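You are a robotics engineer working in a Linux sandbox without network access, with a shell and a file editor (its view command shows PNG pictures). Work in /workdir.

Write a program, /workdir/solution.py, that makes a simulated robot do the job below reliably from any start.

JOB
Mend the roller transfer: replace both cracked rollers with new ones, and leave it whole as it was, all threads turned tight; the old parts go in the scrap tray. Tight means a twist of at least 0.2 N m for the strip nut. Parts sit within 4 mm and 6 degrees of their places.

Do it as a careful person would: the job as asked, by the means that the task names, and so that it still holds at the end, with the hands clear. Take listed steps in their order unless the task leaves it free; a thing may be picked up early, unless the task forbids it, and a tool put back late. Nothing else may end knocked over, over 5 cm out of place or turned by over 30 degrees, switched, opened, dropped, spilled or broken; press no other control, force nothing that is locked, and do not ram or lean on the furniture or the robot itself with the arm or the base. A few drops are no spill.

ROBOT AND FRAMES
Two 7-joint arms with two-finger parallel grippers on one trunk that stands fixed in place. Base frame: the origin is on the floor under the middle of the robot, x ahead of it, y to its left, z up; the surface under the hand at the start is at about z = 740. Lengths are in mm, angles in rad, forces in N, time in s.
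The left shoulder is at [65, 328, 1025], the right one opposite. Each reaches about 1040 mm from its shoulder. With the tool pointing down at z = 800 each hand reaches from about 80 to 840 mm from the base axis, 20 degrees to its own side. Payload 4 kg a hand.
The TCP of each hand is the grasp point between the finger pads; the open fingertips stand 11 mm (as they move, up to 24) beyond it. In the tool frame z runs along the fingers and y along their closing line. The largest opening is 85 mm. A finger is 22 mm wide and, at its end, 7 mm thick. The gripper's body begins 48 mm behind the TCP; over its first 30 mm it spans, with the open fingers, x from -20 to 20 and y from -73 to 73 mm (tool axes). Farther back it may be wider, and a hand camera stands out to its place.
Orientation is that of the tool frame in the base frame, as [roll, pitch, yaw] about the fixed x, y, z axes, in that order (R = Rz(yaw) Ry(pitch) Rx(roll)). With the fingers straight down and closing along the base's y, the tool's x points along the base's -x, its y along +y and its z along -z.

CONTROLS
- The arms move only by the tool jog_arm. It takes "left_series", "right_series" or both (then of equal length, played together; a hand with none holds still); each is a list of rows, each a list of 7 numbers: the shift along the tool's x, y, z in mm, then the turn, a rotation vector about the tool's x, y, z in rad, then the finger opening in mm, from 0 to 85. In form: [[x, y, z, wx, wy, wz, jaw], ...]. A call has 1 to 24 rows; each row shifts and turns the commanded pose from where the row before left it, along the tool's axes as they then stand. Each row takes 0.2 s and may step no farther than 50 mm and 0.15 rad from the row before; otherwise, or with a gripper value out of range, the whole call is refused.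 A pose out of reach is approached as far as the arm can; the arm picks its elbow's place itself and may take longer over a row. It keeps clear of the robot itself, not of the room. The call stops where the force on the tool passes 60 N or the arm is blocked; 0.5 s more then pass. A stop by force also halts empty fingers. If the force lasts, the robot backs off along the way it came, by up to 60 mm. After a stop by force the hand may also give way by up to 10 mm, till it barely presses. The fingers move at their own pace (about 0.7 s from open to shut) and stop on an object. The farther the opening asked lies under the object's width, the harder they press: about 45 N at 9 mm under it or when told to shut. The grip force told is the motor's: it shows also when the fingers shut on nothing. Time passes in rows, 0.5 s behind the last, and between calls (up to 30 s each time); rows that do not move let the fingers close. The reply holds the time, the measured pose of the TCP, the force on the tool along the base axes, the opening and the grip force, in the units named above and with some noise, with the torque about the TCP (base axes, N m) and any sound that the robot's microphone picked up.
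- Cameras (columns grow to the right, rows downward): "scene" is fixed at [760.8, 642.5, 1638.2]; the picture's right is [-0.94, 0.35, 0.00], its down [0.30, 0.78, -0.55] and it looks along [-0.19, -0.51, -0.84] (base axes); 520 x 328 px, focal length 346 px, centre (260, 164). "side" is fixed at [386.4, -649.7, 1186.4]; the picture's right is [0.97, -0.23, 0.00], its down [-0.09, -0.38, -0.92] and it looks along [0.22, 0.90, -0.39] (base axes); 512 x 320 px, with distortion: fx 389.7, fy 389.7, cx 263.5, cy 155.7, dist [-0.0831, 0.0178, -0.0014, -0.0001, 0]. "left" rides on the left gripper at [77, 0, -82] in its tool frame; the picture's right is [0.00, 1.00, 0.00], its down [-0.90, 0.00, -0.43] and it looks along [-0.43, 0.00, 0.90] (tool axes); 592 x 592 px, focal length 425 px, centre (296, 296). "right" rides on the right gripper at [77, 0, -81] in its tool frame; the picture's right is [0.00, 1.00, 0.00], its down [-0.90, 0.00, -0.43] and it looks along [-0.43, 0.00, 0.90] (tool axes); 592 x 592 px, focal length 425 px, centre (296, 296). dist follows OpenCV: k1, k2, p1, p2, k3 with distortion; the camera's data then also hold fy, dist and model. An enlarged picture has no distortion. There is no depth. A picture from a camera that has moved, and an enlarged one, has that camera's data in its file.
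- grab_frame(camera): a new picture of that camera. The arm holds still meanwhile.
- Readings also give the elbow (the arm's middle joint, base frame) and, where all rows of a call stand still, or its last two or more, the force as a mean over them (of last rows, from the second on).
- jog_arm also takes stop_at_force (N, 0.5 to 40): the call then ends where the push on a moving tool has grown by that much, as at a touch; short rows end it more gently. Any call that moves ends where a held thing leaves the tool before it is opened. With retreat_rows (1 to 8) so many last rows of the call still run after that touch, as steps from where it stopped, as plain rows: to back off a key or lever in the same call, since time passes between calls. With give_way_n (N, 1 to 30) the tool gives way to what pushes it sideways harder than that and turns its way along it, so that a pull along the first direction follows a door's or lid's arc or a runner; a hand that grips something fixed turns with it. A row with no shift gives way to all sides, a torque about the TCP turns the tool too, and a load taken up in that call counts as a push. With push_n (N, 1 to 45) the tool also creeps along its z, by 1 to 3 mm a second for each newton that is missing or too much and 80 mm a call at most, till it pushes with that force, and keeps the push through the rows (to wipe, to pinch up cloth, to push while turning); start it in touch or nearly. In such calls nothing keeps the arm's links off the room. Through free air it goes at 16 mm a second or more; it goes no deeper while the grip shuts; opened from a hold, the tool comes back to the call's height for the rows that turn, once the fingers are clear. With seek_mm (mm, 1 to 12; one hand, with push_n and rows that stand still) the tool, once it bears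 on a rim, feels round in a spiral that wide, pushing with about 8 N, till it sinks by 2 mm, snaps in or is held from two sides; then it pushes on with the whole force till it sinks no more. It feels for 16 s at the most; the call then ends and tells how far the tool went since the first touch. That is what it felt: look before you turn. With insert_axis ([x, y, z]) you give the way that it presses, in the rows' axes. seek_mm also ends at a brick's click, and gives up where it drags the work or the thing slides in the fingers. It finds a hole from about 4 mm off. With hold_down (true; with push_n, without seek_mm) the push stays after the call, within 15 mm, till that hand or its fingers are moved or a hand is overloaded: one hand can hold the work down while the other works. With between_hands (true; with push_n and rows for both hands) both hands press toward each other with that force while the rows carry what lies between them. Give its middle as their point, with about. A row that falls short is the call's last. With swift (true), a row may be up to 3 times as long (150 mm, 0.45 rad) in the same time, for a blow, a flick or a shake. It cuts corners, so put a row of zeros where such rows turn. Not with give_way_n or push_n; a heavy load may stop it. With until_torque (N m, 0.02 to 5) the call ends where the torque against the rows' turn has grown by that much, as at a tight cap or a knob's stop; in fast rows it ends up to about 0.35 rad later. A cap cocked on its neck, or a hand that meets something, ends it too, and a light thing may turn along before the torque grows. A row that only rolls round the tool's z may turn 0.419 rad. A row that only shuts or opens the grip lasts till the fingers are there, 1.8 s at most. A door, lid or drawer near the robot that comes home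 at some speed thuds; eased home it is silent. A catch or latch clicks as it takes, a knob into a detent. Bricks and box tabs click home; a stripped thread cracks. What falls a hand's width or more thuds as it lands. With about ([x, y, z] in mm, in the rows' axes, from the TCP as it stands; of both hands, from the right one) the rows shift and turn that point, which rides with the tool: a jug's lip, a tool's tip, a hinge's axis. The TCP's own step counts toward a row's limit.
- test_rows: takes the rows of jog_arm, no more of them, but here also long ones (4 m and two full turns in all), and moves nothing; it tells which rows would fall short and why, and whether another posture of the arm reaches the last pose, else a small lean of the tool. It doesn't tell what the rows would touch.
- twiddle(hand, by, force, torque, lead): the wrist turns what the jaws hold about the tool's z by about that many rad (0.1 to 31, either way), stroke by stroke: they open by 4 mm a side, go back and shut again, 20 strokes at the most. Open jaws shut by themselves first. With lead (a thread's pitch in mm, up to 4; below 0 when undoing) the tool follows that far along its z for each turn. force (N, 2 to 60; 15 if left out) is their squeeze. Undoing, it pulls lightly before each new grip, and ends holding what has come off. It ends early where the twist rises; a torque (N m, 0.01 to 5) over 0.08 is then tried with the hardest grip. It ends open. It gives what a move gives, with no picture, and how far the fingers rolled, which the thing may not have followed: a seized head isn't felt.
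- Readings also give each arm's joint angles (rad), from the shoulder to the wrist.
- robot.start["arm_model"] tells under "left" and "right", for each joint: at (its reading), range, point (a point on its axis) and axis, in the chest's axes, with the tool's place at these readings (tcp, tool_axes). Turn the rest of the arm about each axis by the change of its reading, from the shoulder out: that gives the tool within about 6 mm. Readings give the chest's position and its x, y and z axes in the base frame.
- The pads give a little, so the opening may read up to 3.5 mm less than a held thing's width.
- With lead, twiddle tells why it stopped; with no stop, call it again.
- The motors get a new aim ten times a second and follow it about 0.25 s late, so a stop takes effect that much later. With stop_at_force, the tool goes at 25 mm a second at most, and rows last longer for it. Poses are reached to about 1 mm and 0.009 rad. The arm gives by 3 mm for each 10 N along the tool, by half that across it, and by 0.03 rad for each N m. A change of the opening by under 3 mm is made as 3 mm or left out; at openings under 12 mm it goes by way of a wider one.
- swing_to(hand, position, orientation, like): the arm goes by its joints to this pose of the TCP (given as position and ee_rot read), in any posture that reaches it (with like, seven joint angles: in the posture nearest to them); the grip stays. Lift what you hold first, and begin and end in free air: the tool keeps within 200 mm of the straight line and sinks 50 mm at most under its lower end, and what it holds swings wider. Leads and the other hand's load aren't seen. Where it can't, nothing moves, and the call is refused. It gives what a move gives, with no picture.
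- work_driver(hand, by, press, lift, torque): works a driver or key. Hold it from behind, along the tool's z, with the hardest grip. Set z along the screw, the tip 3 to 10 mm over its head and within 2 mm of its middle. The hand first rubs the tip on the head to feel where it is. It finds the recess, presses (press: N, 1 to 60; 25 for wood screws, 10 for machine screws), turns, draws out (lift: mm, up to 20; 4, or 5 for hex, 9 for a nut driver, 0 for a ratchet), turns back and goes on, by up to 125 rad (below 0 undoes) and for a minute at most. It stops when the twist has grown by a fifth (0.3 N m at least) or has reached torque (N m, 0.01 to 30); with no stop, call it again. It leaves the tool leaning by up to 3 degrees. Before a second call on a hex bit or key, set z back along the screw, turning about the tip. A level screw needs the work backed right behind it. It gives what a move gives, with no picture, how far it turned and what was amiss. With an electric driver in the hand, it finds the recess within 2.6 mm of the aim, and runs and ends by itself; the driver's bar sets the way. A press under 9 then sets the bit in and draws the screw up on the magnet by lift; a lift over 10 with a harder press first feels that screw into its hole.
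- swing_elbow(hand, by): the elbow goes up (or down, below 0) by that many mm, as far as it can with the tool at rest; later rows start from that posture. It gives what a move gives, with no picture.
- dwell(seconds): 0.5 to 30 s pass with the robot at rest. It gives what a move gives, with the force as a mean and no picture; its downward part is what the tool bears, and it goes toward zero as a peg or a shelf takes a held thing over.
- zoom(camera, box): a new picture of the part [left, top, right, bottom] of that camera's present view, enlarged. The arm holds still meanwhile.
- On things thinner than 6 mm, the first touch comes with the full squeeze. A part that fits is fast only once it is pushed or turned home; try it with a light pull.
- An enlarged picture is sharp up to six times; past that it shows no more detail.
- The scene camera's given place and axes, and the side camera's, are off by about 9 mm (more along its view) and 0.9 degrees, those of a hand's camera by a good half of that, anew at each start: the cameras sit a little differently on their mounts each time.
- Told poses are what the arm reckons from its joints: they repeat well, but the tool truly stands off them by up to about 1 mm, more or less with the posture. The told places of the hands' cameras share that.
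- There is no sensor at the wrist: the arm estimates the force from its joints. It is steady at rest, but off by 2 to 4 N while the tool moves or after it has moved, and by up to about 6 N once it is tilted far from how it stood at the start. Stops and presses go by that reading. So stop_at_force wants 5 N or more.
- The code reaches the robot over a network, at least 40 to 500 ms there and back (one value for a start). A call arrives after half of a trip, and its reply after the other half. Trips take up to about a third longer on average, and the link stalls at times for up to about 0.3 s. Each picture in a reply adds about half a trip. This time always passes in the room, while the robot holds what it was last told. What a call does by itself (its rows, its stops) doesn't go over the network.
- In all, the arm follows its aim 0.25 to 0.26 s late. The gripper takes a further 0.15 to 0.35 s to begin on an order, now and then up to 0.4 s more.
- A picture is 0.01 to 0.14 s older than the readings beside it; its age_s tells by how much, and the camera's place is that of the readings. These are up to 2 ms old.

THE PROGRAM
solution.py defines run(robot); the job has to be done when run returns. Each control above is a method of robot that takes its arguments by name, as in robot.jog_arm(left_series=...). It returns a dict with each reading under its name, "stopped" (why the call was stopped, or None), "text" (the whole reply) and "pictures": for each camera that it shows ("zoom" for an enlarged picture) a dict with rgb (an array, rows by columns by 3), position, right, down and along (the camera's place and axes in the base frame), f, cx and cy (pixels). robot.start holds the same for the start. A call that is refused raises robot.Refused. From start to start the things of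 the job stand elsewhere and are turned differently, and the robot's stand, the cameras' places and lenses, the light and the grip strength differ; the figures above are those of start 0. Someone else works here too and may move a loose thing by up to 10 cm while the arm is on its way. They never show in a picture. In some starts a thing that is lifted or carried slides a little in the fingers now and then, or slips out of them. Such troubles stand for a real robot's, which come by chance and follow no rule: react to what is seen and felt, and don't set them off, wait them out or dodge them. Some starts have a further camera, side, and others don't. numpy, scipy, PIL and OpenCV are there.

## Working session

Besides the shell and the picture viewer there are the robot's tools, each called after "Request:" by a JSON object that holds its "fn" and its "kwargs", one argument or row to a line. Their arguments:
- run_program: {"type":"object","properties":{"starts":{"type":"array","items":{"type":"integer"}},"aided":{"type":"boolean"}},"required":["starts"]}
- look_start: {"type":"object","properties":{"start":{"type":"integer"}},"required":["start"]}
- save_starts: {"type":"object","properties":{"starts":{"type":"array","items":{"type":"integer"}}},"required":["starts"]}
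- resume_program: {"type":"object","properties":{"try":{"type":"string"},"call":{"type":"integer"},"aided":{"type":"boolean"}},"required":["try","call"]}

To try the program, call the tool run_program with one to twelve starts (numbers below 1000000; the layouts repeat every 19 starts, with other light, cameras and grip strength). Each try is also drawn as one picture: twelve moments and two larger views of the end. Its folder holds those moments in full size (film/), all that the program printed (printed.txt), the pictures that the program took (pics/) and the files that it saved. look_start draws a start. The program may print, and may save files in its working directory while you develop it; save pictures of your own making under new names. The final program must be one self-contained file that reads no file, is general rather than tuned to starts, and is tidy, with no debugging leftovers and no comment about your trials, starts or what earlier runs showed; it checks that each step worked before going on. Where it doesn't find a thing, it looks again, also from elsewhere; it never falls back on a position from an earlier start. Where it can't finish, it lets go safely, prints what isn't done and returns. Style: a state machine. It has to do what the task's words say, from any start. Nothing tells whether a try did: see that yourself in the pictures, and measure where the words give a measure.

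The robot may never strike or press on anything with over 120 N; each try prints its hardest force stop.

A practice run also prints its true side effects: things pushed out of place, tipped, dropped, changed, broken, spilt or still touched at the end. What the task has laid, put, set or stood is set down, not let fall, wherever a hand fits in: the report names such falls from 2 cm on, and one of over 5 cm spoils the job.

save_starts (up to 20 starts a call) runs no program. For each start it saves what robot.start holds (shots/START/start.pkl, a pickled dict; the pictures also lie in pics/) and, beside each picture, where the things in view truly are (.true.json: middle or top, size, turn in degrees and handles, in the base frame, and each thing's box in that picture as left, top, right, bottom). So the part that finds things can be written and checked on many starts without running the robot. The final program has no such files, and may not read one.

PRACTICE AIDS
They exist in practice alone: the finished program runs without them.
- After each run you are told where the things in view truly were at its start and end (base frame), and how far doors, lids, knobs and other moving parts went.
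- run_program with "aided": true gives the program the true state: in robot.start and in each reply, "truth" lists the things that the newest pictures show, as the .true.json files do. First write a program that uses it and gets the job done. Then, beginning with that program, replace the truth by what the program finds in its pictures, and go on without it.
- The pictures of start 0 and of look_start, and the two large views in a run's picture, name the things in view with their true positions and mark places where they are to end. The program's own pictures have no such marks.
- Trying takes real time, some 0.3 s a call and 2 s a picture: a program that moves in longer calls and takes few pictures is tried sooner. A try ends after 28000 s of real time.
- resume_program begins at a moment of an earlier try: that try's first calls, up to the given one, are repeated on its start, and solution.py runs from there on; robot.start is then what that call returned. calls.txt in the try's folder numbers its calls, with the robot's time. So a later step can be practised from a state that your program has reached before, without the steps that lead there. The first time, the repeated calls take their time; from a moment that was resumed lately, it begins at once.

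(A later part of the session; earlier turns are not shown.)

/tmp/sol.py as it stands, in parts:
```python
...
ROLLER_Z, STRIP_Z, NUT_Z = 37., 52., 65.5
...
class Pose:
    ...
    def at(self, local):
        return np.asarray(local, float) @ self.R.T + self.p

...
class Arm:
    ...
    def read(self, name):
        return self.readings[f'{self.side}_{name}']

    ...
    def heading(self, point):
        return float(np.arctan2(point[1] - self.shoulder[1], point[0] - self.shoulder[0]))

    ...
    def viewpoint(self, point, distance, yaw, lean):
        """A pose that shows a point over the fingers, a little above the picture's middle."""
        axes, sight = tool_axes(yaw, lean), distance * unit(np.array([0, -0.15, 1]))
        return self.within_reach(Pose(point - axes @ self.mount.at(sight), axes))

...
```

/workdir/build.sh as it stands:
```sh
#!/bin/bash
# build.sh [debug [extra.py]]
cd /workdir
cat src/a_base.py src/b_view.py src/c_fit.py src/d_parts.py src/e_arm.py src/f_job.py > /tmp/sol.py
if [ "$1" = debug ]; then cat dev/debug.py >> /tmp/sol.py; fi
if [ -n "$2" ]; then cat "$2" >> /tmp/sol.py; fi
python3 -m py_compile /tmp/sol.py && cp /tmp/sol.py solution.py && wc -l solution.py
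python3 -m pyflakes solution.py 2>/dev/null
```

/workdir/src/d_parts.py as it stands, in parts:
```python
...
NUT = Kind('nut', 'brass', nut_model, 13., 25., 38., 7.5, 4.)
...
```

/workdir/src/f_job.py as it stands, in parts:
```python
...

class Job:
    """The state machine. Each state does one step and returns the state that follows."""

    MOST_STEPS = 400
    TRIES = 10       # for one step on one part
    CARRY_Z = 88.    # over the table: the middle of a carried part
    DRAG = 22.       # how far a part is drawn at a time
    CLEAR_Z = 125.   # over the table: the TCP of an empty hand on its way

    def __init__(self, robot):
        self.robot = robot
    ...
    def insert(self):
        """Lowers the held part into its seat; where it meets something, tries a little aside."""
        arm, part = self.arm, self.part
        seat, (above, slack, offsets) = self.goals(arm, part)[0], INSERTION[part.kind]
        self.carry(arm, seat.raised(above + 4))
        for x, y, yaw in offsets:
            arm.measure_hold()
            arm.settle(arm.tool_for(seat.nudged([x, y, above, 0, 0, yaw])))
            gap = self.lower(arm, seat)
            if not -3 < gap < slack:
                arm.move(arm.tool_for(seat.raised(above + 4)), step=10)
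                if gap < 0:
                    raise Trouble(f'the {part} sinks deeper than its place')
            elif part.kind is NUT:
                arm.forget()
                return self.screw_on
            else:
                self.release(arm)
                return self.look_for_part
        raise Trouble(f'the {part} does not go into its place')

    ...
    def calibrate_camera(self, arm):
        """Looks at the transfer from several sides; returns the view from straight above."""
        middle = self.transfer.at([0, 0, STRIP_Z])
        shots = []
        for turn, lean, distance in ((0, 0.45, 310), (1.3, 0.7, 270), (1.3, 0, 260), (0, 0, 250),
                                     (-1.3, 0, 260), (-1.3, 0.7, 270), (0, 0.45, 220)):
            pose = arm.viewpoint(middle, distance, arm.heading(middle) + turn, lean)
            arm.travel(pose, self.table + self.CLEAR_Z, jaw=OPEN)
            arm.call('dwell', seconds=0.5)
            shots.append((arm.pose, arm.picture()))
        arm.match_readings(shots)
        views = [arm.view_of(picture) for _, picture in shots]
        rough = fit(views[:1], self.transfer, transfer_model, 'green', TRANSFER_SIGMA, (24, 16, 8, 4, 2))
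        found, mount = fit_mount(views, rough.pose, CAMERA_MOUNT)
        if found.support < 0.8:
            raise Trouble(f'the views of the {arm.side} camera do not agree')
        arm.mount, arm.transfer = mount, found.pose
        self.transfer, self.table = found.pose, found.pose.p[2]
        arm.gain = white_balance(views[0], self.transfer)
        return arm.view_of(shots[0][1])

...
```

```bash
cd /workdir && for s in 21 22 26 31 32 33 34 35 36 37 38 39; do echo -n "$s: "; grep "TIGHT\|STROKES" runs/017_start$s/log.txt | awk '/STROKES/{printf " | %s %.1f:",$2,$3} /TIGHT/{printf " %s/%s/%s",substr($2,1,1),$3,$4}'; echo; done; awk '/STATE screw_on.*#360/,/STATE check_nut/' runs/017_start37/log.txt | sed 's/jog_a//; s/ q .*\[/ [/; s/ q .*//; s/F\[[^]]*\] //' | cut -c1-130 | awk 'NR<22 || NR%3==0' | head -56
```

```text
21:  | (0.0, 4.7: T/0.52/24.8 | (0.0, 4.7: T/0.67/24.8
22:  | (0.25, 1.6: T/0.55/25.0 | (0.0, 4.7: T/0.89/25.0
26:  | (0.0, 4.7: T/0.57/24.8 | (0.0, 4.7: T/0.59/24.8
31:  | (0.0, 4.7: T/0.47/24.8 | (0.0, 4.7: T/0.49/24.8
32:  | (0.0, 4.7: F/-0.01/24.0 T/0.51/24.8
33:  | (0.0, 4.7: F/0.07/23.9 T/0.51/24.5 | (0.0, 4.7: T/0.48/24.5
34:  | (0.0, 4.7: T/0.55/24.8 | (0.0, 4.7: T/0.62/24.8
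35:  | (0.2, 1.6: F/0.05/23.9 F/-0.07/23.9 T/0.42/24.5 | (0.0, 4.7: T/0.33/24.5
36:  | (0.0, 4.7: T/0.75/24.8 | (0.0, 4.7: T/0.72/24.8
37:  | (0.0, 4.7: F/0.04/24.0 F/0.39/24.0 T/0.65/24.9 | (0.0, 4.7: F/0.28/24.3 T/0.53/24.9
38:  | (0.0, 4.7: T/0.55/24.8 | (0.0, 4.7: T/0.33/24.8
39:  | (0.0, 4.7: T/0.52/24.8 | (0.0, 4.7: T/0.53/24.8
STATE screw_on nut (x +69, y +0) #360 t714 wall 1230
    STROKES (0.0, 4.71238898038469)
      #361 t719 r  n24  p[638.5, -49.3, 830.4] M[0.21, -0.02, -0.06] w24.0/48.9
      #362 t722 r  n9  p[639.5, -49.1, 830.5] M[0.03, 0.15, -0.03] w24.0/48.7
      #363 t729 r  n16 {'swift': True} p[639.8, -50.2, 829.9] M[0.21, 0.01, 0.17] w24.0/48.9
      #364 t734 r  n24  p[638.5, -49.5, 829.5] M[0.08, 0.25, -0.07] w24.0/48.9
      #365 t736 r  n9  p[639.6, -49.0, 829.5] M[-0.06, 0.02, -0.1] w24.0/48.8
      #366 t743 r  n16 {'swift': True} p[639.2, -49.8, 828.7] M[0.14, -0.11, -0.12] w24.0/49.0
      #367 t749 r  n24  p[639.1, -49.5, 828.3] M[0.25, 0.0, -0.06] w24.0/49.1
      #368 t751 r  n9  p[639.2, -49.5, 828.1] M[0.05, 0.04, -0.05] w24.0/48.8
      #369 t758 r  n16 {'swift': True} p[639.5, -49.8, 828.4] M[-0.03, -0.1, 0.02] w24.0/48.6
      #370 t763 r  n24  p[638.9, -49.3, 827.9] M[0.46, -0.25, -0.1] w24.0/48.7
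      #371 t766 r  n9  p[639.2, -49.6, 827.5] M[0.41, 0.35, -0.07] w24.0/49.0
      #372 t773 r  n16 {'swift': True} p[639.9, -50.0, 827.7] M[0.31, -0.16, 0.07] w24.0/48.8
      #373 t778 r  n24 {'until_torque': 0.3} p[638.7, -49.3, 827.1] M[0.36, -0.06, -0.26] w24.0/48.1
      #374 t782 r  n9 {'until_torque': 0.3} p[639.5, -49.2, 826.9] M[0.08, -0.05, 0.05] w24.0/49.1 ['stopped in row 9 (right hand)
      #375 t789 r  n16 {'swift': True} p[639.4, -50.2, 827.3] M[0.24, -0.12, -0.03] w24.0/48.5
      #376 t790 r  n1  p[639.4, -50.2, 827.3] M[0.17, -0.13, -0.04] w24.0/48.6
      #377 t791 r  n1  p[639.4, -50.3, 827.3] M[0.08, -0.23, -0.05] w24.0/48.4
      #378 t792 r  n1  p[639.4, -50.3, 827.3] M[0.07, -0.25, -0.03] w24.0/49.1
      #379 t792 r  n1  p[639.4, -50.3, 827.2] M[0.15, -0.23, 0.0] w24.0/49.0
      #382 t795 r  n1  p[639.3, -50.3, 827.2] M[0.02, 0.02, 0.0] w24.0/48.8
      #385 t797 r  n1  p[639.3, -50.3, 827.2] M[0.26, 0.13, -0.03] w24.0/48.9
      #388 t800 r  n1  p[639.3, -50.4, 827.2] M[-0.01, -0.12, -0.05] w24.0/48.8
      #391 t802 r  n1  p[639.2, -50.4, 827.2] M[-0.07, -0.17, 0.02] w24.0/48.9
      #394 t804 r  n1  p[639.1, -50.4, 827.1] M[-0.11, 0.05, 0.03] w24.0/48.9
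      #397 t807 r  n1  p[639.1, -50.4, 827.1] M[0.12, -0.08, -0.08] w24.0/49.0
      #400 t809 r  n1  p[639.1, -50.3, 827.1] M[0.19, -0.1, 0.01] w24.0/48.2
      #403 t812 r  n1  p[639.0, -50.3, 827.0] M[0.09, -0.18, 0.04] w24.0/48.7
      #405 t821 r  n24 {'until_torque': 0.3} p[639.8, -50.5, 826.6] M[0.0, -0.03, -0.06] w24.0/49.0
      #408 t837 r  n24 {'until_torque': 0.3} p[639.3, -50.0, 825.7] M[0.11, -0.2, -0.01] w24.0/48.6
      #411 t852 r  n24 {'until_torque': 0.3} p[639.5, -50.0, 825.1] M[0.38, -0.3, 0.02] w24.0/48.5 ['stopped in row 20 (right hand
      #414 t858 r  n1  p[638.4, -49.7, 824.6] M[0.15, -0.1, -0.01] w26.1/48.5
      #417 t861 r  n1  p[638.4, -49.7, 824.6] M[0.02, -0.02, -0.1] w26.1/49.1
      #420 t863 r  n1  p[638.5, -49.6, 824.6] M[0.11, -0.04, -0.04] w26.1/48.7
      #423 t866 r  n1  p[638.6, -49.5, 824.5] M[-0.15, 0.03, 0.01] w26.1/49.0
      #426 t868 r  n1  p[638.7, -49.4, 824.5] M[-0.12, -0.01, 0.11] w26.1/48.9
      #429 t870 r  n1  p[638.8, -49.0, 824.5] M[-0.36, -0.06, 0.02] w25.5/49.4
      #432 t873 r  n1  p[639.0, -48.9, 824.5] M[-0.01, -0.01, -0.23] w24.3/48.4
      #435 t875 r  n1  p[639.1, -48.7, 824.5] M[0.12, -0.08, 0.1] w24.0/48.2
      #438 t878 r  n1  p[639.2, -48.6, 824.4] M[0.23, -0.28, 0.44] w24.0/48.9
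    TIGHT False 0.39 24.0
      #443 t887 r  n6 {'swift': True} p[639.4, -49.8, 825.0] M[0.18, 0.11, 0.03] w25.5/48.5
      #446 t889 r  n1  p[639.5, -49.8, 824.8] M[0.07, -0.06, 0.24] w26.1/48.6
      #449 t892 r  n1  p[639.8, -50.1, 824.7] M[-0.29, 0.35, 0.19] w26.1/48.5
      #452 t894 r  n1  p[639.5, -50.0, 824.5] M[-0.17, 0.12, -0.12] w25.2/48.7
      #455 t896 r  n1  p[639.2, -49.8, 824.3] M[0.13, 0.15, 0.29] w24.0/48.6
      #458 t899 r  n1  p[639.1, -49.5, 824.2] M[0.1, -0.15, 0.61] w24.3/48.6
    TIGHT True 0.65 24.9
STATE check_nut nut (x +69, y +0) #462 t902 wall 1618
```

```bash
cd /workdir && python3 - <<'EOF'
def sub(path, old, new):
    s=open(path).read(); assert s.count(old)==1,(path,old,s.count(old)); open(path,'w').write(s.replace(old,new))
F='src/f_job.py'
sub(F,"""        middle = self.transfer.at([0, 0, STRIP_Z])
        shots = []
        for turn, lean, distance in ((0, 0.45, 310), (1.3, 0.7, 270), (1.3, 0, 260), (0, 0, 250),
                                     (-1.3, 0, 260), (-1.3, 0.7, 270), (0, 0.45, 220)):
            pose = arm.viewpoint(middle, distance, arm.heading(middle) + turn, lean)
""","""        heading, shots = arm.heading(self.transfer.p), []
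        for y, distance, turn, lean in CALIBRATION_VIEWS:
            pose = arm.viewpoint(self.transfer.at([0, y, STRIP_Z]), distance, heading + turn, lean)
""")
sub(F,"""

class Job:""","""
# Where along the transfer a camera looks, from how far, and the hand's turn and lean.
CALIBRATION_VIEWS = ((0, 310, 0, 0.45), (0, 270, 1.3, 0.7), (0, 260, 1.3, 0), (110, 240, 0, 0.2),
                     (-110, 240, 0, 0.2), (0, 260, -1.3, 0), (0, 270, -1.3, 0.7), (0, 220, 0, 0.45))


class Job:""")
sub(F,"""        if part.kind is NUT:
            return np.hypot(x, y) < 3 and -5 < z < 14 and part.pose.R[2, 2] > 0.97
        askew = np.linalg.norm(np.cross(part.pose.R[:, 0], seat.R[:, 0]))
        return np.hypot(x, y) < 4 and abs(z) < 4.5 and askew < 0.06 and part.upright
""","""        if part.kind is NUT:
            return np.hypot(x, y) < 6 and -5 < z < 14 and part.pose.R[2, 2] > 0.97
        askew = np.linalg.norm(np.cross(part.pose.R[:, 0], seat.R[:, 0]))
        return np.hypot(x, y) < 5.5 and abs(z) < 4.5 and askew < 0.06 and part.upright
""")
EOF
sed -n 1,25p src/f_job.py; ./build.sh debug; grep -h "SEAT " runs/017_start*/log.txt | sed 's/.*SEAT //' | awk '{printf "%s | ", $0} NR%3==0 {print ""}' | cut -c1-200
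```

```text
# ---------------------------------------------------------------- the job

def search_pattern(yaw):
    """Offsets (x, y, yaw) to try round a stud, the nearest first."""
    offsets = [(0, 0, 0), (0, 1.2, 0), (0, -1.2, 0)] + [(0, 0, turn * yaw) for turn in (1, -1, 2, -2) if yaw]
    for radius, count in ((1.6, 6), (3., 10)):
        offsets += [(radius * np.cos(a), radius * np.sin(a), 0) for a in np.arange(count) * 2 * np.pi / count]
    return offsets


# From how far over its seat a part is lowered, how high it may stay, and the offsets to try.
INSERTION = {NUT: (11, 4.2, search_pattern(0)),
             STRIP: (29, 2.4, search_pattern(0.012)),
             ROLLER: (24, 4.2, [(x, 0, 0) for x in (0, 1.5, -1.5, 3, -3)] + [(0, 2, 0), (0, -2, 0)])}

# Where along the transfer a camera looks, from how far, and the hand's turn and lean.
CALIBRATION_VIEWS = ((0, 310, 0, 0.45), (0, 270, 1.3, 0.7), (0, 260, 1.3, 0), (110, 240, 0, 0.2),
                     (-110, 240, 0, 0.2), (0, 260, -1.3, 0), (0, 270, -1.3, 0.7), (0, 220, 0, 0.45))


class Job:
    """The state machine. Each state does one step and returns the state that follows."""

1807 solution.py
nut (x -69, y +0) [1.03 1.17 6.33] | nut (x +69, y +0) [ 1.14 -0.42  6.17] | strip (x -69, y +0) [-1.18  1.04  0.21] | 
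strip (x +69, y +0) [-0.88 -0.67  1.15] | nut (x -69, y +0) [-0.05 -0.25  7.65] | nut (x +69, y +0) [0.46 0.24 6.4 ] | 
strip (x -69, y +0) [-0.01 -0.69  0.16] | strip (x +69, y +0) [0.63 0.45 0.86] | nut (x -69, y +0) [-0.36 -0.05  5.93] | 
nut (x +69, y +0) [0.12 0.04 6.24] | strip (x -69, y +0) [ 0.47 -0.63  0.27] | strip (x +69, y +0) [-0.31 -0.1   0.43] | 
nut (x -69, y +0) [-0.07  0.77  6.4 ] | nut (x +69, y +0) [0.42 0.46 6.22] | strip (x -69, y +0) [ 0.46  0.62 -0.33] | 
strip (x +69, y +0) [-0.13  0.78  0.28] | nut (x -69, y +0) [-3.03 -1.52  7.42] | nut (x +69, y +0) [-2.3   0.89  9.34] | 
strip (x -69, y +0) [ 1.94 -3.11  0.91] | strip (x +69, y +0) [2.22 0.57 0.66] | nut (x -69, y +0) [-0.92  0.86  7.21] | 
nut (x +69, y +0) [-0.22 -0.23  6.3 ] | strip (x -69, y +0) [0.48 0.96 0.82] | strip (x +69, y +0) [-0.09  0.33  0.46] | 
nut (x -69, y +0) [-0.1  -0.68  7.68] | nut (x +69, y +0) [ 0.71 -0.74  6.74] | strip (x -69, y +0) [ 1.11 -0.62  0.51] | 
strip (x +69, y +0) [-0.01 -0.06  0.76] | nut (x -69, y +0) [-0.09 -0.47  7.48] | nut (x +69, y +0) [-0.41 -0.29  6.2 ] | 
strip (x -69, y +0) [-0.32 -0.2   0.07] | strip (x +69, y +0) [-0.51  0.56  0.49] | nut (x -69, y +0) [-0.31  0.44  6.27] | 
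nut (x +69, y +0) [-0.13 -0.1   7.04] | strip (x -69, y +0) [0.52 0.84 0.18] | strip (x +69, y +0) [0.69 0.92 0.37] | 
nut (x -69, y +0) [-0.33  0.78  6.3 ] | nut (x +69, y +0) [ 0.16 -0.25  7.38] | strip (x -69, y +0) [0.76 1.19 0.24] | 
strip (x +69, y +0) [0.75 0.61 0.56] | nut (x -69, y +0) [-0.89 -0.35  6.05] | nut (x +69, y +0) [-0.88 -0.78  6.14] | 
strip (x -69, y +0) [ 0.88 -1.26  0.21] | strip (x +69, y +0) [ 0.6  -1.58  0.55] | nut (x -69, y +0) [ 0.08 -0.49  6.49] | 
nut (x +69, y +0) [ 0.56 -0.57  6.24] | strip (x -69, y +0) [-0.39  0.27  0.46] | strip (x +69, y +0) [-0.83  0.51  0.67] | 
```

```bash
cd /workdir && cat > /tmp/extra.py <<'EOF'
def find_the_tray(s): raise Enough
Job.find_the_tray = find_the_tray
EOF
./build.sh debug /tmp/extra.py
```

```text
1809 solution.py
```

Request:
{"fn": "run_program", "kwargs": {
  "starts": [32,20,34,38,21,36,30,31],
  "aided": true
}}

```text
start 32: the program ran to its end; ended at 101 s after 56 calls; force stops 0; side effects: none; picture: runs/018_start32/film.png
truly, at the start (base frame, mm): white roller middle [570.0, 160.0, 777.0], turned -90.0 degrees; white roller middle [600.0, -214.0, 765.0], turned -90.0 degrees; white roller middle [570.0, 72.0, 777.0], turned -90.0 degrees; white roller middle [570.0, 28.0, 777.0], turned -90.0 degrees; white roller middle [600.0, -266.0, 765.0], turned -90.0 degrees; white roller middle [570.0, -60.0, 777.0], turned -90.0 degrees; guide strip middle [501.0, 50.0, 792.0], turned -90.0 degrees; guide strip middle [639.0, 50.0, 792.0], turned -90.0 degrees; strip nut middle [501.0, 50.0, 805.0], turned -90.0 degrees; strip nut middle [639.0, 50.0, 805.0], turned -90.0 degrees; cracked roller middle [570.0, 116.0, 777.0], turned -90.0 degrees; cracked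 roller middle [570.0, -16.0, 777.0], turned -90.0 degrees; scrap tray top [641.0, 362.0, 744.0], turned -71.0 degrees; scrap tray middle [641.0, 362.0, 760.0], turned -71.0 degrees
truly, at the end (base frame, mm): white roller middle [570.0, 160.0, 777.0], turned -90.0 degrees; white roller middle [600.0, -214.0, 765.0], turned -90.0 degrees; white roller middle [570.0, 72.0, 777.0], turned -90.0 degrees; white roller middle [570.0, 28.0, 777.0], turned -90.0 degrees; white roller middle [600.0, -266.0, 765.0], turned -90.0 degrees; white roller middle [570.0, -60.0, 777.0], turned -90.0 degrees; guide strip middle [501.0, 50.0, 792.0], turned -90.0 degrees; guide strip middle [639.0, 50.0, 792.0], turned -90.0 degrees; strip nut middle [501.0, 50.0, 805.0], turned -90.0 degrees; strip nut middle [639.0, 50.0, 805.0], turned -90.0 degrees; cracked roller middle [570.0, 116.0, 777.0], turned -90.0 degrees; cracked roller middle [570.0, -16.0, 777.0], turned -90.0 degrees; scrap tray top [641.0, 362.0, 744.0], turned -71.0 degrees; scrap tray middle [641.0, 362.0, 760.0], turned -71.0 degrees; leaflet middle [933.0, 80.0, 873.0], turned -92.0 degrees
time cap [('white roller (x +0, y +66)', 'lost'), ('white roller (x +0, y -66)', 'lost')]

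start 20: the program ran to its end; ended at 94 s after 54 calls; force stops 0; side effects: none; picture: runs/018_start20/film.png
truly, at the start (base frame, mm): white roller middle [620.0, 60.0, 777.0], turned -90.0 degrees; white roller middle [650.0, -313.0, 765.0], turned -90.0 degrees; white roller middle [620.0, -28.0, 777.0], turned -90.0 degrees; white roller middle [620.0, -72.0, 777.0], turned -90.0 degrees; white roller middle [650.0, -366.0, 765.0], turned -90.0 degrees; white roller middle [620.0, -160.0, 777.0], turned -90.0 degrees; guide strip middle [551.0, -50.0, 792.0], turned -90.0 degrees; guide strip middle [689.0, -50.0, 792.0], turned -90.0 degrees; strip nut middle [551.0, -50.0, 805.0], turned -90.0 degrees; strip nut middle [689.0, -50.0, 805.0], turned -90.0 degrees; cracked roller middle [620.0, 16.0, 777.0], turned -90.0 degrees; cracked roller middle [620.0, -116.0, 777.0], turned -90.0 degrees; scrap tray top [597.0, 259.0, 744.0], turned -67.0 degrees; scrap tray middle [597.0, 259.0, 760.0], turned -67.0 degrees
truly, at the end (base frame, mm): white roller middle [620.0, 60.0, 777.0], turned -90.0 degrees; white roller middle [650.0, -313.0, 765.0], turned -90.0 degrees; white roller middle [620.0, -28.0, 777.0], turned -90.0 degrees; white roller middle [620.0, -72.0, 777.0], turned -90.0 degrees; white roller middle [650.0, -366.0, 765.0], turned -90.0 degrees; white roller middle [620.0, -160.0, 777.0], turned -90.0 degrees; guide strip middle [551.0, -50.0, 792.0], turned -90.0 degrees; guide strip middle [689.0, -50.0, 792.0], turned -90.0 degrees; strip nut middle [551.0, -50.0, 805.0], turned -90.0 degrees; strip nut middle [689.0, -50.0, 805.0], turned -90.0 degrees; cracked roller middle [620.0, 16.0, 777.0], turned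 -90.0 degrees; cracked roller middle [620.0, -116.0, 777.0], turned -90.0 degrees; scrap tray middle [597.0, 259.0, 760.0], turned -67.0 degrees; leaflet middle [939.0, -40.0, 873.0], turned -71.0 degrees
time cap [('white roller (x +0, y +66)', 'lost'), ('white roller (x +0, y -66)', 'lost')]

start 34: the program ran to its end; ended at 108 s after 57 calls; force stops 0; side effects: none; picture: runs/018_start34/film.png
truly, at the start (base frame, mm): white roller middle [570.0, 160.0, 777.0], turned -90.0 degrees; white roller middle [600.0, -213.0, 765.0], turned -90.0 degrees; white roller middle [570.0, 72.0, 777.0], turned -90.0 degrees; white roller middle [570.0, 28.0, 777.0], turned -90.0 degrees; white roller middle [600.0, -266.0, 765.0], turned -90.0 degrees; white roller middle [570.0, -60.0, 777.0], turned -90.0 degrees; guide strip middle [501.0, 50.0, 792.0], turned -90.0 degrees; guide strip middle [639.0, 50.0, 792.0], turned -90.0 degrees; strip nut middle [501.0, 50.0, 805.0], turned -90.0 degrees; strip nut middle [639.0, 50.0, 805.0], turned -90.0 degrees; cracked roller middle [570.0, 116.0, 777.0], turned -90.0 degrees; cracked roller middle [570.0, -16.0, 777.0], turned -90.0 degrees; scrap tray top [639.0, 396.0, 744.0], turned -56.0 degrees; scrap tray middle [639.0, 396.0, 760.0], turned -56.0 degrees
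truly, at the end (base frame, mm): white roller middle [570.0, 160.0, 777.0], turned -90.0 degrees; white roller middle [600.0, -213.0, 765.0], turned -90.0 degrees; white roller middle [570.0, 72.0, 777.0], turned -90.0 degrees; white roller middle [570.0, 28.0, 777.0], turned -90.0 degrees; white roller middle [600.0, -266.0, 765.0], turned -90.0 degrees; white roller middle [570.0, -60.0, 777.0], turned -90.0 degrees; guide strip middle [501.0, 50.0, 792.0], turned -90.0 degrees; guide strip middle [639.0, 50.0, 792.0], turned -90.0 degrees; strip nut middle [501.0, 50.0, 805.0], turned -90.0 degrees; strip nut middle [639.0, 50.0, 805.0], turned -90.0 degrees; cracked roller middle [570.0, 116.0, 777.0], turned -90.0 degrees; cracked roller middle [570.0, -16.0, 777.0], turned -90.0 degrees; scrap tray top [639.0, 396.0, 744.0], turned -56.0 degrees; leaflet middle [896.0, -43.0, 873.0], turned -98.0 degrees; scrap tray middle [639.0, 396.0, 760.0], turned -56.0 degrees
time cap [('white roller (x +0, y +66)', 'lost'), ('white roller (x +0, y -66)', 'lost')]

start 38: the program ran to its end; ended at 117 s after 59 calls; force stops 0; side effects: none; picture: runs/018_start38/film.png
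truly, at the start (base frame, mm): white roller middle [620.0, 260.0, 777.0], turned -90.0 degrees; white roller middle [650.0, -114.0, 765.0], turned -90.0 degrees; white roller middle [620.0, 172.0, 777.0], turned -90.0 degrees; white roller middle [620.0, 128.0, 777.0], turned -90.0 degrees; white roller middle [650.0, -166.0, 765.0], turned -90.0 degrees; white roller middle [620.0, 40.0, 777.0], turned -90.0 degrees; guide strip middle [551.0, 150.0, 792.0], turned -90.0 degrees; guide strip middle [689.0, 150.0, 792.0], turned -90.0 degrees; strip nut middle [551.0, 150.0, 805.0], turned -90.0 degrees; strip nut middle [689.0, 150.0, 805.0], turned -90.0 degrees; cracked roller middle [620.0, 216.0, 777.0], turned -90.0 degrees; cracked roller middle [620.0, 84.0, 777.0], turned -90.0 degrees; scrap tray top [551.0, 470.0, 744.0], turned -103.0 degrees; scrap tray middle [551.0, 470.0, 760.0], turned -103.0 degrees
truly, at the end (base frame, mm): white roller middle [620.0, 260.0, 777.0], turned -90.0 degrees; white roller middle [650.0, -114.0, 765.0], turned -90.0 degrees; white roller middle [620.0, 172.0, 777.0], turned -90.0 degrees; white roller middle [620.0, 128.0, 777.0], turned -90.0 degrees; white roller middle [650.0, -166.0, 765.0], turned -90.0 degrees; white roller middle [620.0, 40.0, 777.0], turned -90.0 degrees; guide strip middle [551.0, 150.0, 792.0], turned -90.0 degrees; guide strip middle [689.0, 150.0, 792.0], turned -90.0 degrees; strip nut middle [551.0, 150.0, 805.0], turned -90.0 degrees; strip nut middle [689.0, 150.0, 805.0], turned -90.0 degrees; cracked roller middle [620.0, 216.0, 777.0], turned -90.0 degrees; cracked roller middle [620.0, 84.0, 777.0], turned -90.0 degrees; scrap tray top [551.0, 470.0, 744.0], turned -103.0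 degrees; leaflet middle [879.0, 136.0, 873.0], turned -79.0 degrees; scrap tray middle [551.0, 470.0, 760.0], turned -103.0 degrees
time cap [('white roller (x +0, y +66)', 'lost'), ('white roller (x +0, y -66)', 'lost')]

start 21: the program ran to its end; ended at 95 s after 55 calls; force stops 0; side effects: none; picture: runs/018_start21/film.png
truly, at the start (base frame, mm): white roller middle [570.0, 160.0, 777.0], turned -90.0 degrees; white roller middle [600.0, -214.0, 765.0], turned -90.0 degrees; white roller middle [570.0, 72.0, 777.0], turned -90.0 degrees; white roller middle [570.0, 28.0, 777.0], turned -90.0 degrees; white roller middle [600.0, -266.0, 765.0], turned -90.0 degrees; white roller middle [570.0, -60.0, 777.0], turned -90.0 degrees; guide strip middle [501.0, 50.0, 792.0], turned -90.0 degrees; guide strip middle [639.0, 50.0, 792.0], turned -90.0 degrees; strip nut middle [501.0, 50.0, 805.0], turned -90.0 degrees; strip nut middle [639.0, 50.0, 805.0], turned -90.0 degrees; cracked roller middle [570.0, 116.0, 777.0], turned -90.0 degrees; cracked roller middle [570.0, -16.0, 777.0], turned -90.0 degrees; scrap tray top [511.0, 360.0, 744.0], turned -60.0 degrees; scrap tray middle [511.0, 360.0, 760.0], turned -60.0 degrees
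truly, at the end (base frame, mm): white roller middle [570.0, 160.0, 777.0], turned -90.0 degrees; white roller middle [600.0, -214.0, 765.0], turned -90.0 degrees; white roller middle [570.0, 72.0, 777.0], turned -90.0 degrees; white roller middle [570.0, 28.0, 777.0], turned -90.0 degrees; white roller middle [600.0, -266.0, 765.0], turned -90.0 degrees; white roller middle [570.0, -60.0, 777.0], turned -90.0 degrees; guide strip middle [501.0, 50.0, 792.0], turned -90.0 degrees; guide strip middle [639.0, 50.0, 792.0], turned -90.0 degrees; strip nut middle [501.0, 50.0, 805.0], turned -90.0 degrees; strip nut middle [639.0, 50.0, 805.0], turned -90.0 degrees; cracked roller middle [570.0, 116.0, 777.0], turned -90.0 degrees; cracked roller middle [570.0, -16.0, 777.0], turned -90.0 degrees; scrap tray middle [511.0, 360.0, 760.0], turned -60.0 degrees; leaflet middle [904.0, 32.0, 873.0], turned -88.0 degrees
time cap [('white roller (x +0, y +66)', 'lost'), ('white roller (x +0, y -66)', 'lost')]

start 36: the program ran to its end; ended at 90 s after 58 calls; force stops 0; side effects: none; picture: runs/018_start36/film.png
truly, at the start (base frame, mm): white roller middle [570.0, 60.0, 777.0], turned -90.0 degrees; white roller middle [600.0, -313.0, 765.0], turned -90.0 degrees; white roller middle [570.0, -28.0, 777.0], turned -90.0 degrees; white roller middle [570.0, -72.0, 777.0], turned -90.0 degrees; white roller middle [600.0, -366.0, 765.0], turned -90.0 degrees; white roller middle [570.0, -160.0, 777.0], turned -90.0 degrees; guide strip middle [501.0, -50.0, 792.0], turned -90.0 degrees; guide strip middle [639.0, -50.0, 792.0], turned -90.0 degrees; strip nut middle [501.0, -50.0, 805.0], turned -90.0 degrees; strip nut middle [639.0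, -50.0, 805.0], turned -90.0 degrees; cracked roller middle [570.0, 16.0, 777.0], turned -90.0 degrees; cracked roller middle [570.0, -116.0, 777.0], turned -90.0 degrees; scrap tray top [521.0, 293.0, 744.0], turned -64.0 degrees; scrap tray middle [521.0, 293.0, 760.0], turned -64.0 degrees
truly, at the end (base frame, mm): white roller middle [570.0, 60.0, 777.0], turned -90.0 degrees; white roller middle [600.0, -313.0, 765.0], turned -90.0 degrees; white roller middle [570.0, -28.0, 777.0], turned -90.0 degrees; white roller middle [570.0, -72.0, 777.0], turned -90.0 degrees; white roller middle [600.0, -366.0, 765.0], turned -90.0 degrees; white roller middle [570.0, -160.0, 777.0], turned -90.0 degrees; guide strip middle [501.0, -50.0, 792.0], turned -90.0 degrees; guide strip middle [639.0, -50.0, 792.0], turned -90.0 degrees; strip nut middle [501.0, -50.0, 805.0], turned -90.0 degrees; strip nut middle [639.0, -50.0, 805.0], turned -90.0 degrees; cracked roller middle [570.0, 16.0, 777.0], turned -90.0 degrees; cracked roller middle [570.0, -116.0, 777.0], turned -90.0 degrees; scrap tray top [521.0, 293.0, 744.0], turned -64.0 degrees; scrap tray middle [521.0, 293.0, 760.0], turned -64.0 degrees; leaflet middle [863.0, 22.0, 873.0], turned -97.0 degrees
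time cap [('white roller (x +0, y +66)', 'lost'), ('white roller (x +0, y -66)', 'lost')]

start 30: the program ran to its end; ended at 106 s after 58 calls; force stops 0; side effects: none; picture: runs/018_start30/film.png
truly, at the start (base frame, mm): white roller middle [670.0, 210.0, 777.0], turned -90.0 degrees; white roller middle [700.0, -163.0, 765.0], turned -90.0 degrees; white roller middle [670.0, 122.0, 777.0], turned -90.0 degrees; white roller middle [670.0, 78.0, 777.0], turned -90.0 degrees; white roller middle [700.0, -216.0, 765.0], turned -90.0 degrees; white roller middle [670.0, -10.0, 777.0], turned -90.0 degrees; guide strip middle [601.0, 100.0, 792.0], turned -90.0 degrees; guide strip middle [739.0, 100.0, 792.0], turned -90.0 degrees; strip nut middle [601.0, 100.0, 805.0], turned -90.0 degrees; strip nut middle [739.0, 100.0, 805.0], turned -90.0 degrees; cracked roller middle [670.0, 166.0, 777.0], turned -90.0 degrees; cracked roller middle [670.0, 34.0, 777.0], turned -90.0 degrees; scrap tray top [652.0, 409.0, 744.0], turned -94.0 degrees; scrap tray middle [652.0, 409.0, 760.0], turned -94.0 degrees
truly, at the end (base frame, mm): white roller middle [670.0, 210.0, 777.0], turned -90.0 degrees; white roller middle [700.0, -163.0, 765.0], turned -90.0 degrees; white roller middle [670.0, 122.0, 777.0], turned -90.0 degrees; white roller middle [670.0, 78.0, 777.0], turned -90.0 degrees; white roller middle [700.0, -216.0, 765.0], turned -90.0 degrees; white roller middle [670.0, -10.0, 777.0], turned -90.0 degrees; guide strip middle [601.0, 100.0, 792.0], turned -90.0 degrees; guide strip middle [739.0, 100.0, 792.0], turned -90.0 degrees; strip nut middle [601.0, 100.0, 805.0], turned -90.0 degrees; strip nut middle [739.0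, 100.0, 805.0], turned -90.0 degrees; cracked roller middle [670.0, 166.0, 777.0], turned -90.0 degrees; cracked roller middle [670.0, 34.0, 777.0], turned -90.0 degrees; scrap tray top [652.0, 409.0, 744.0], turned -94.0 degrees; leaflet middle [924.0, -31.0, 873.0], turned -89.0 degrees; scrap tray middle [652.0, 409.0, 760.0], turned -94.0 degrees
time cap [('white roller (x +0, y +66)', 'lost'), ('white roller (x +0, y -66)', 'lost')]

start 31: the program ran to its end; ended at 108 s after 57 calls; force stops 0; side effects: none; picture: runs/018_start31/film.png
truly, at the start (base frame, mm): white roller middle [620.0, 60.0, 777.0], turned -90.0 degrees; white roller middle [650.0, -313.0, 765.0], turned -90.0 degrees; white roller middle [620.0, -28.0, 777.0], turned -90.0 degrees; white roller middle [620.0, -72.0, 777.0], turned -90.0 degrees; white roller middle [650.0, -366.0, 765.0], turned -90.0 degrees; white roller middle [620.0, -160.0, 777.0], turned -90.0 degrees; guide strip middle [551.0, -50.0, 792.0], turned -90.0 degrees; guide strip middle [689.0, -50.0, 792.0], turned -90.0 degrees; strip nut middle [551.0, -50.0, 805.0], turned -90.0 degrees; strip nut middle [689.0, -50.0, 805.0], turned -90.0 degrees; cracked roller middle [620.0, 16.0, 777.0], turned -90.0 degrees; cracked roller middle [620.0, -116.0, 777.0], turned -90.0 degrees; scrap tray top [557.0, 268.0, 744.0], turned -121.0 degrees; scrap tray middle [557.0, 268.0, 760.0], turned -121.0 degrees
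truly, at the end (base frame, mm): white roller middle [620.0, 60.0, 777.0], turned -90.0 degrees; white roller middle [650.0, -313.0, 765.0], turned -90.0 degrees; white roller middle [620.0, -28.0, 777.0], turned -90.0 degrees; white roller middle [620.0, -72.0, 777.0], turned -90.0 degrees; white roller middle [650.0, -366.0, 765.0], turned -90.0 degrees; white roller middle [620.0, -160.0, 777.0], turned -90.0 degrees; guide strip middle [551.0, -50.0, 792.0], turned -90.0 degrees; guide strip middle [689.0, -50.0, 792.0], turned -90.0 degrees; strip nut middle [551.0, -50.0, 805.0], turned -90.0 degrees; strip nut middle [689.0, -50.0, 805.0], turned -90.0 degrees; cracked roller middle [620.0, 16.0, 777.0], turned -90.0 degrees; cracked roller middle [620.0, -116.0, 777.0], turned -90.0 degrees; scrap tray middle [557.0, 268.0, 760.0], turned -121.0 degrees; leaflet middle [957.0, 67.0, 873.0], turned -85.0 degrees
time cap [('white roller (x +0, y +66)', 'lost'), ('white roller (x +0, y -66)', 'lost')]
```

```bash
cd /workdir && ./build.sh debug; grep -H "CAL \|: " runs/018_start*/log.txt | grep -v "#" | sed 's/runs.018_start//; s/log.txt//' | cut -c1-120
```

```text
1807 solution.py
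20/:    CAL right [619.78 -50.17 739.98   0.     0.     0.05] [ 7.4  -0.52 -4.08  0.21  0.49 -0.17] [0.97 0.97 1.05]
20/:    CAL left [619.8  -48.09 739.83   0.     0.     0.15] [-3.34  1.99 -4.95  0.2   0.24 -0.05] [0.95 0.93 1.  ]
21/:    CAL right [570.23  49.86 739.39   0.     0.     0.06] [ -1.26   0.53 -12.34  -0.08  -0.32   0.23] [0.88 0.89 0.9
21/:    CAL left [570.09  49.3  739.36   0.     0.     0.01] [ 5.98 -1.42 -3.54 -0.14  0.41  0.29] [1.09 1.07 1.13]
30/:    CAL left [669.58 100.16 739.47   0.     0.    -0.08] [-4.41  1.94 -7.77  0.21 -0.43  0.21] [0.85 0.83 0.87]
30/:    CAL right [669.87 100.16 739.35   0.     0.     0.  ] [-2.15 -2.65 -2.83 -0.43  0.59 -0.01] [0.93 0.98 1.06]
31/:    CAL right [620.1  -50.19 739.1    0.     0.    -0.03] [-5.85  2.27  0.33 -0.14 -0.33  0.64] [0.99 1.02 1.14]
31/:    CAL left [619.02 -50.58 739.41   0.     0.     0.03] [-0.63 -4.19  2.82  0.05 -0.31 -0.08] [0.85 0.9  1.01]
32/:    CAL left [569.1   50.67 740.79   0.     0.     0.07] [-2.2  -0.76  0.29 -0.09  0.23 -0.04] [1.04 1.01 1.06]
32/:    CAL right [570.02  49.91 740.44   0.     0.     0.08] [-1.7  -4.14  2.88 -0.31  0.23  0.  ] [1.07 1.1  1.17]
34/:    CAL left [569.45  50.39 740.06   0.     0.     0.01] [ 3.21  0.27 -2.84 -0.54 -0.27 -0.21] [0.94 0.91 0.98]
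34/:    CAL right [569.91  50.13 739.21   0.     0.    -0.01] [ 5.37  5.71 -6.14 -0.16 -0.59  0.16] [1.16 1.12 1.2 ]
36/:    CAL right [570.23 -50.43 739.38   0.     0.    -0.02] [ 3.14  0.2   7.72 -0.1   0.18  0.39] [0.79 0.83 0.94]
36/:    CAL left [569.82 -49.29 739.78   0.     0.     0.04] [ -1.05  -0.67 -12.09   0.48   0.28   0.03] [0.96 1.02 1.13
38/:    CAL left [620.59 150.75 740.62   0.     0.     0.08] [-2.12  3.12  6.14 -0.47  0.63  0.43] [1.04 1.04 1.13]
38/:    CAL right [620.66 151.83 740.47   0.     0.     0.18] [ 1.11  1.73  2.61 -0.26  0.22  0.14] [1.17 1.18 1.31]
```

```bash
cd /workdir && ls && cat build.sh && wc -l src/*.py solution.py && ls runs | tail -20
```

```text
build.sh
dev
pics
runs
shots
solution.py
src
src_012
src_013
src_014
src_016
start0
v
#!/bin/bash
# build.sh [debug [extra.py]]
cd /workdir
cat src/a_base.py src/b_view.py src/c_fit.py src/d_parts.py src/e_arm.py src/f_job.py > /tmp/sol.py
if [ "$1" = debug ]; then cat dev/debug.py >> /tmp/sol.py; fi
if [ -n "$2" ]; then cat "$2" >> /tmp/sol.py; fi
python3 -m py_compile /tmp/sol.py && cp /tmp/sol.py solution.py && wc -l solution.py
python3 -m pyflakes solution.py 2>/dev/null
   128 src/a_base.py
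   151 src/b_view.py
   173 src/c_fit.py
   256 src/d_parts.py
   258 src/e_arm.py
   762 src/f_job.py
  1807 solution.py
  3535 total
017_start21
017_start22
017_start26
017_start31
017_start32
017_start33
017_start34
017_start35
017_start36
017_start37
017_start38
017_start39
018_start20
018_start21
018_start30
018_start31
018_start32
018_start34
018_start36
018_start38
```

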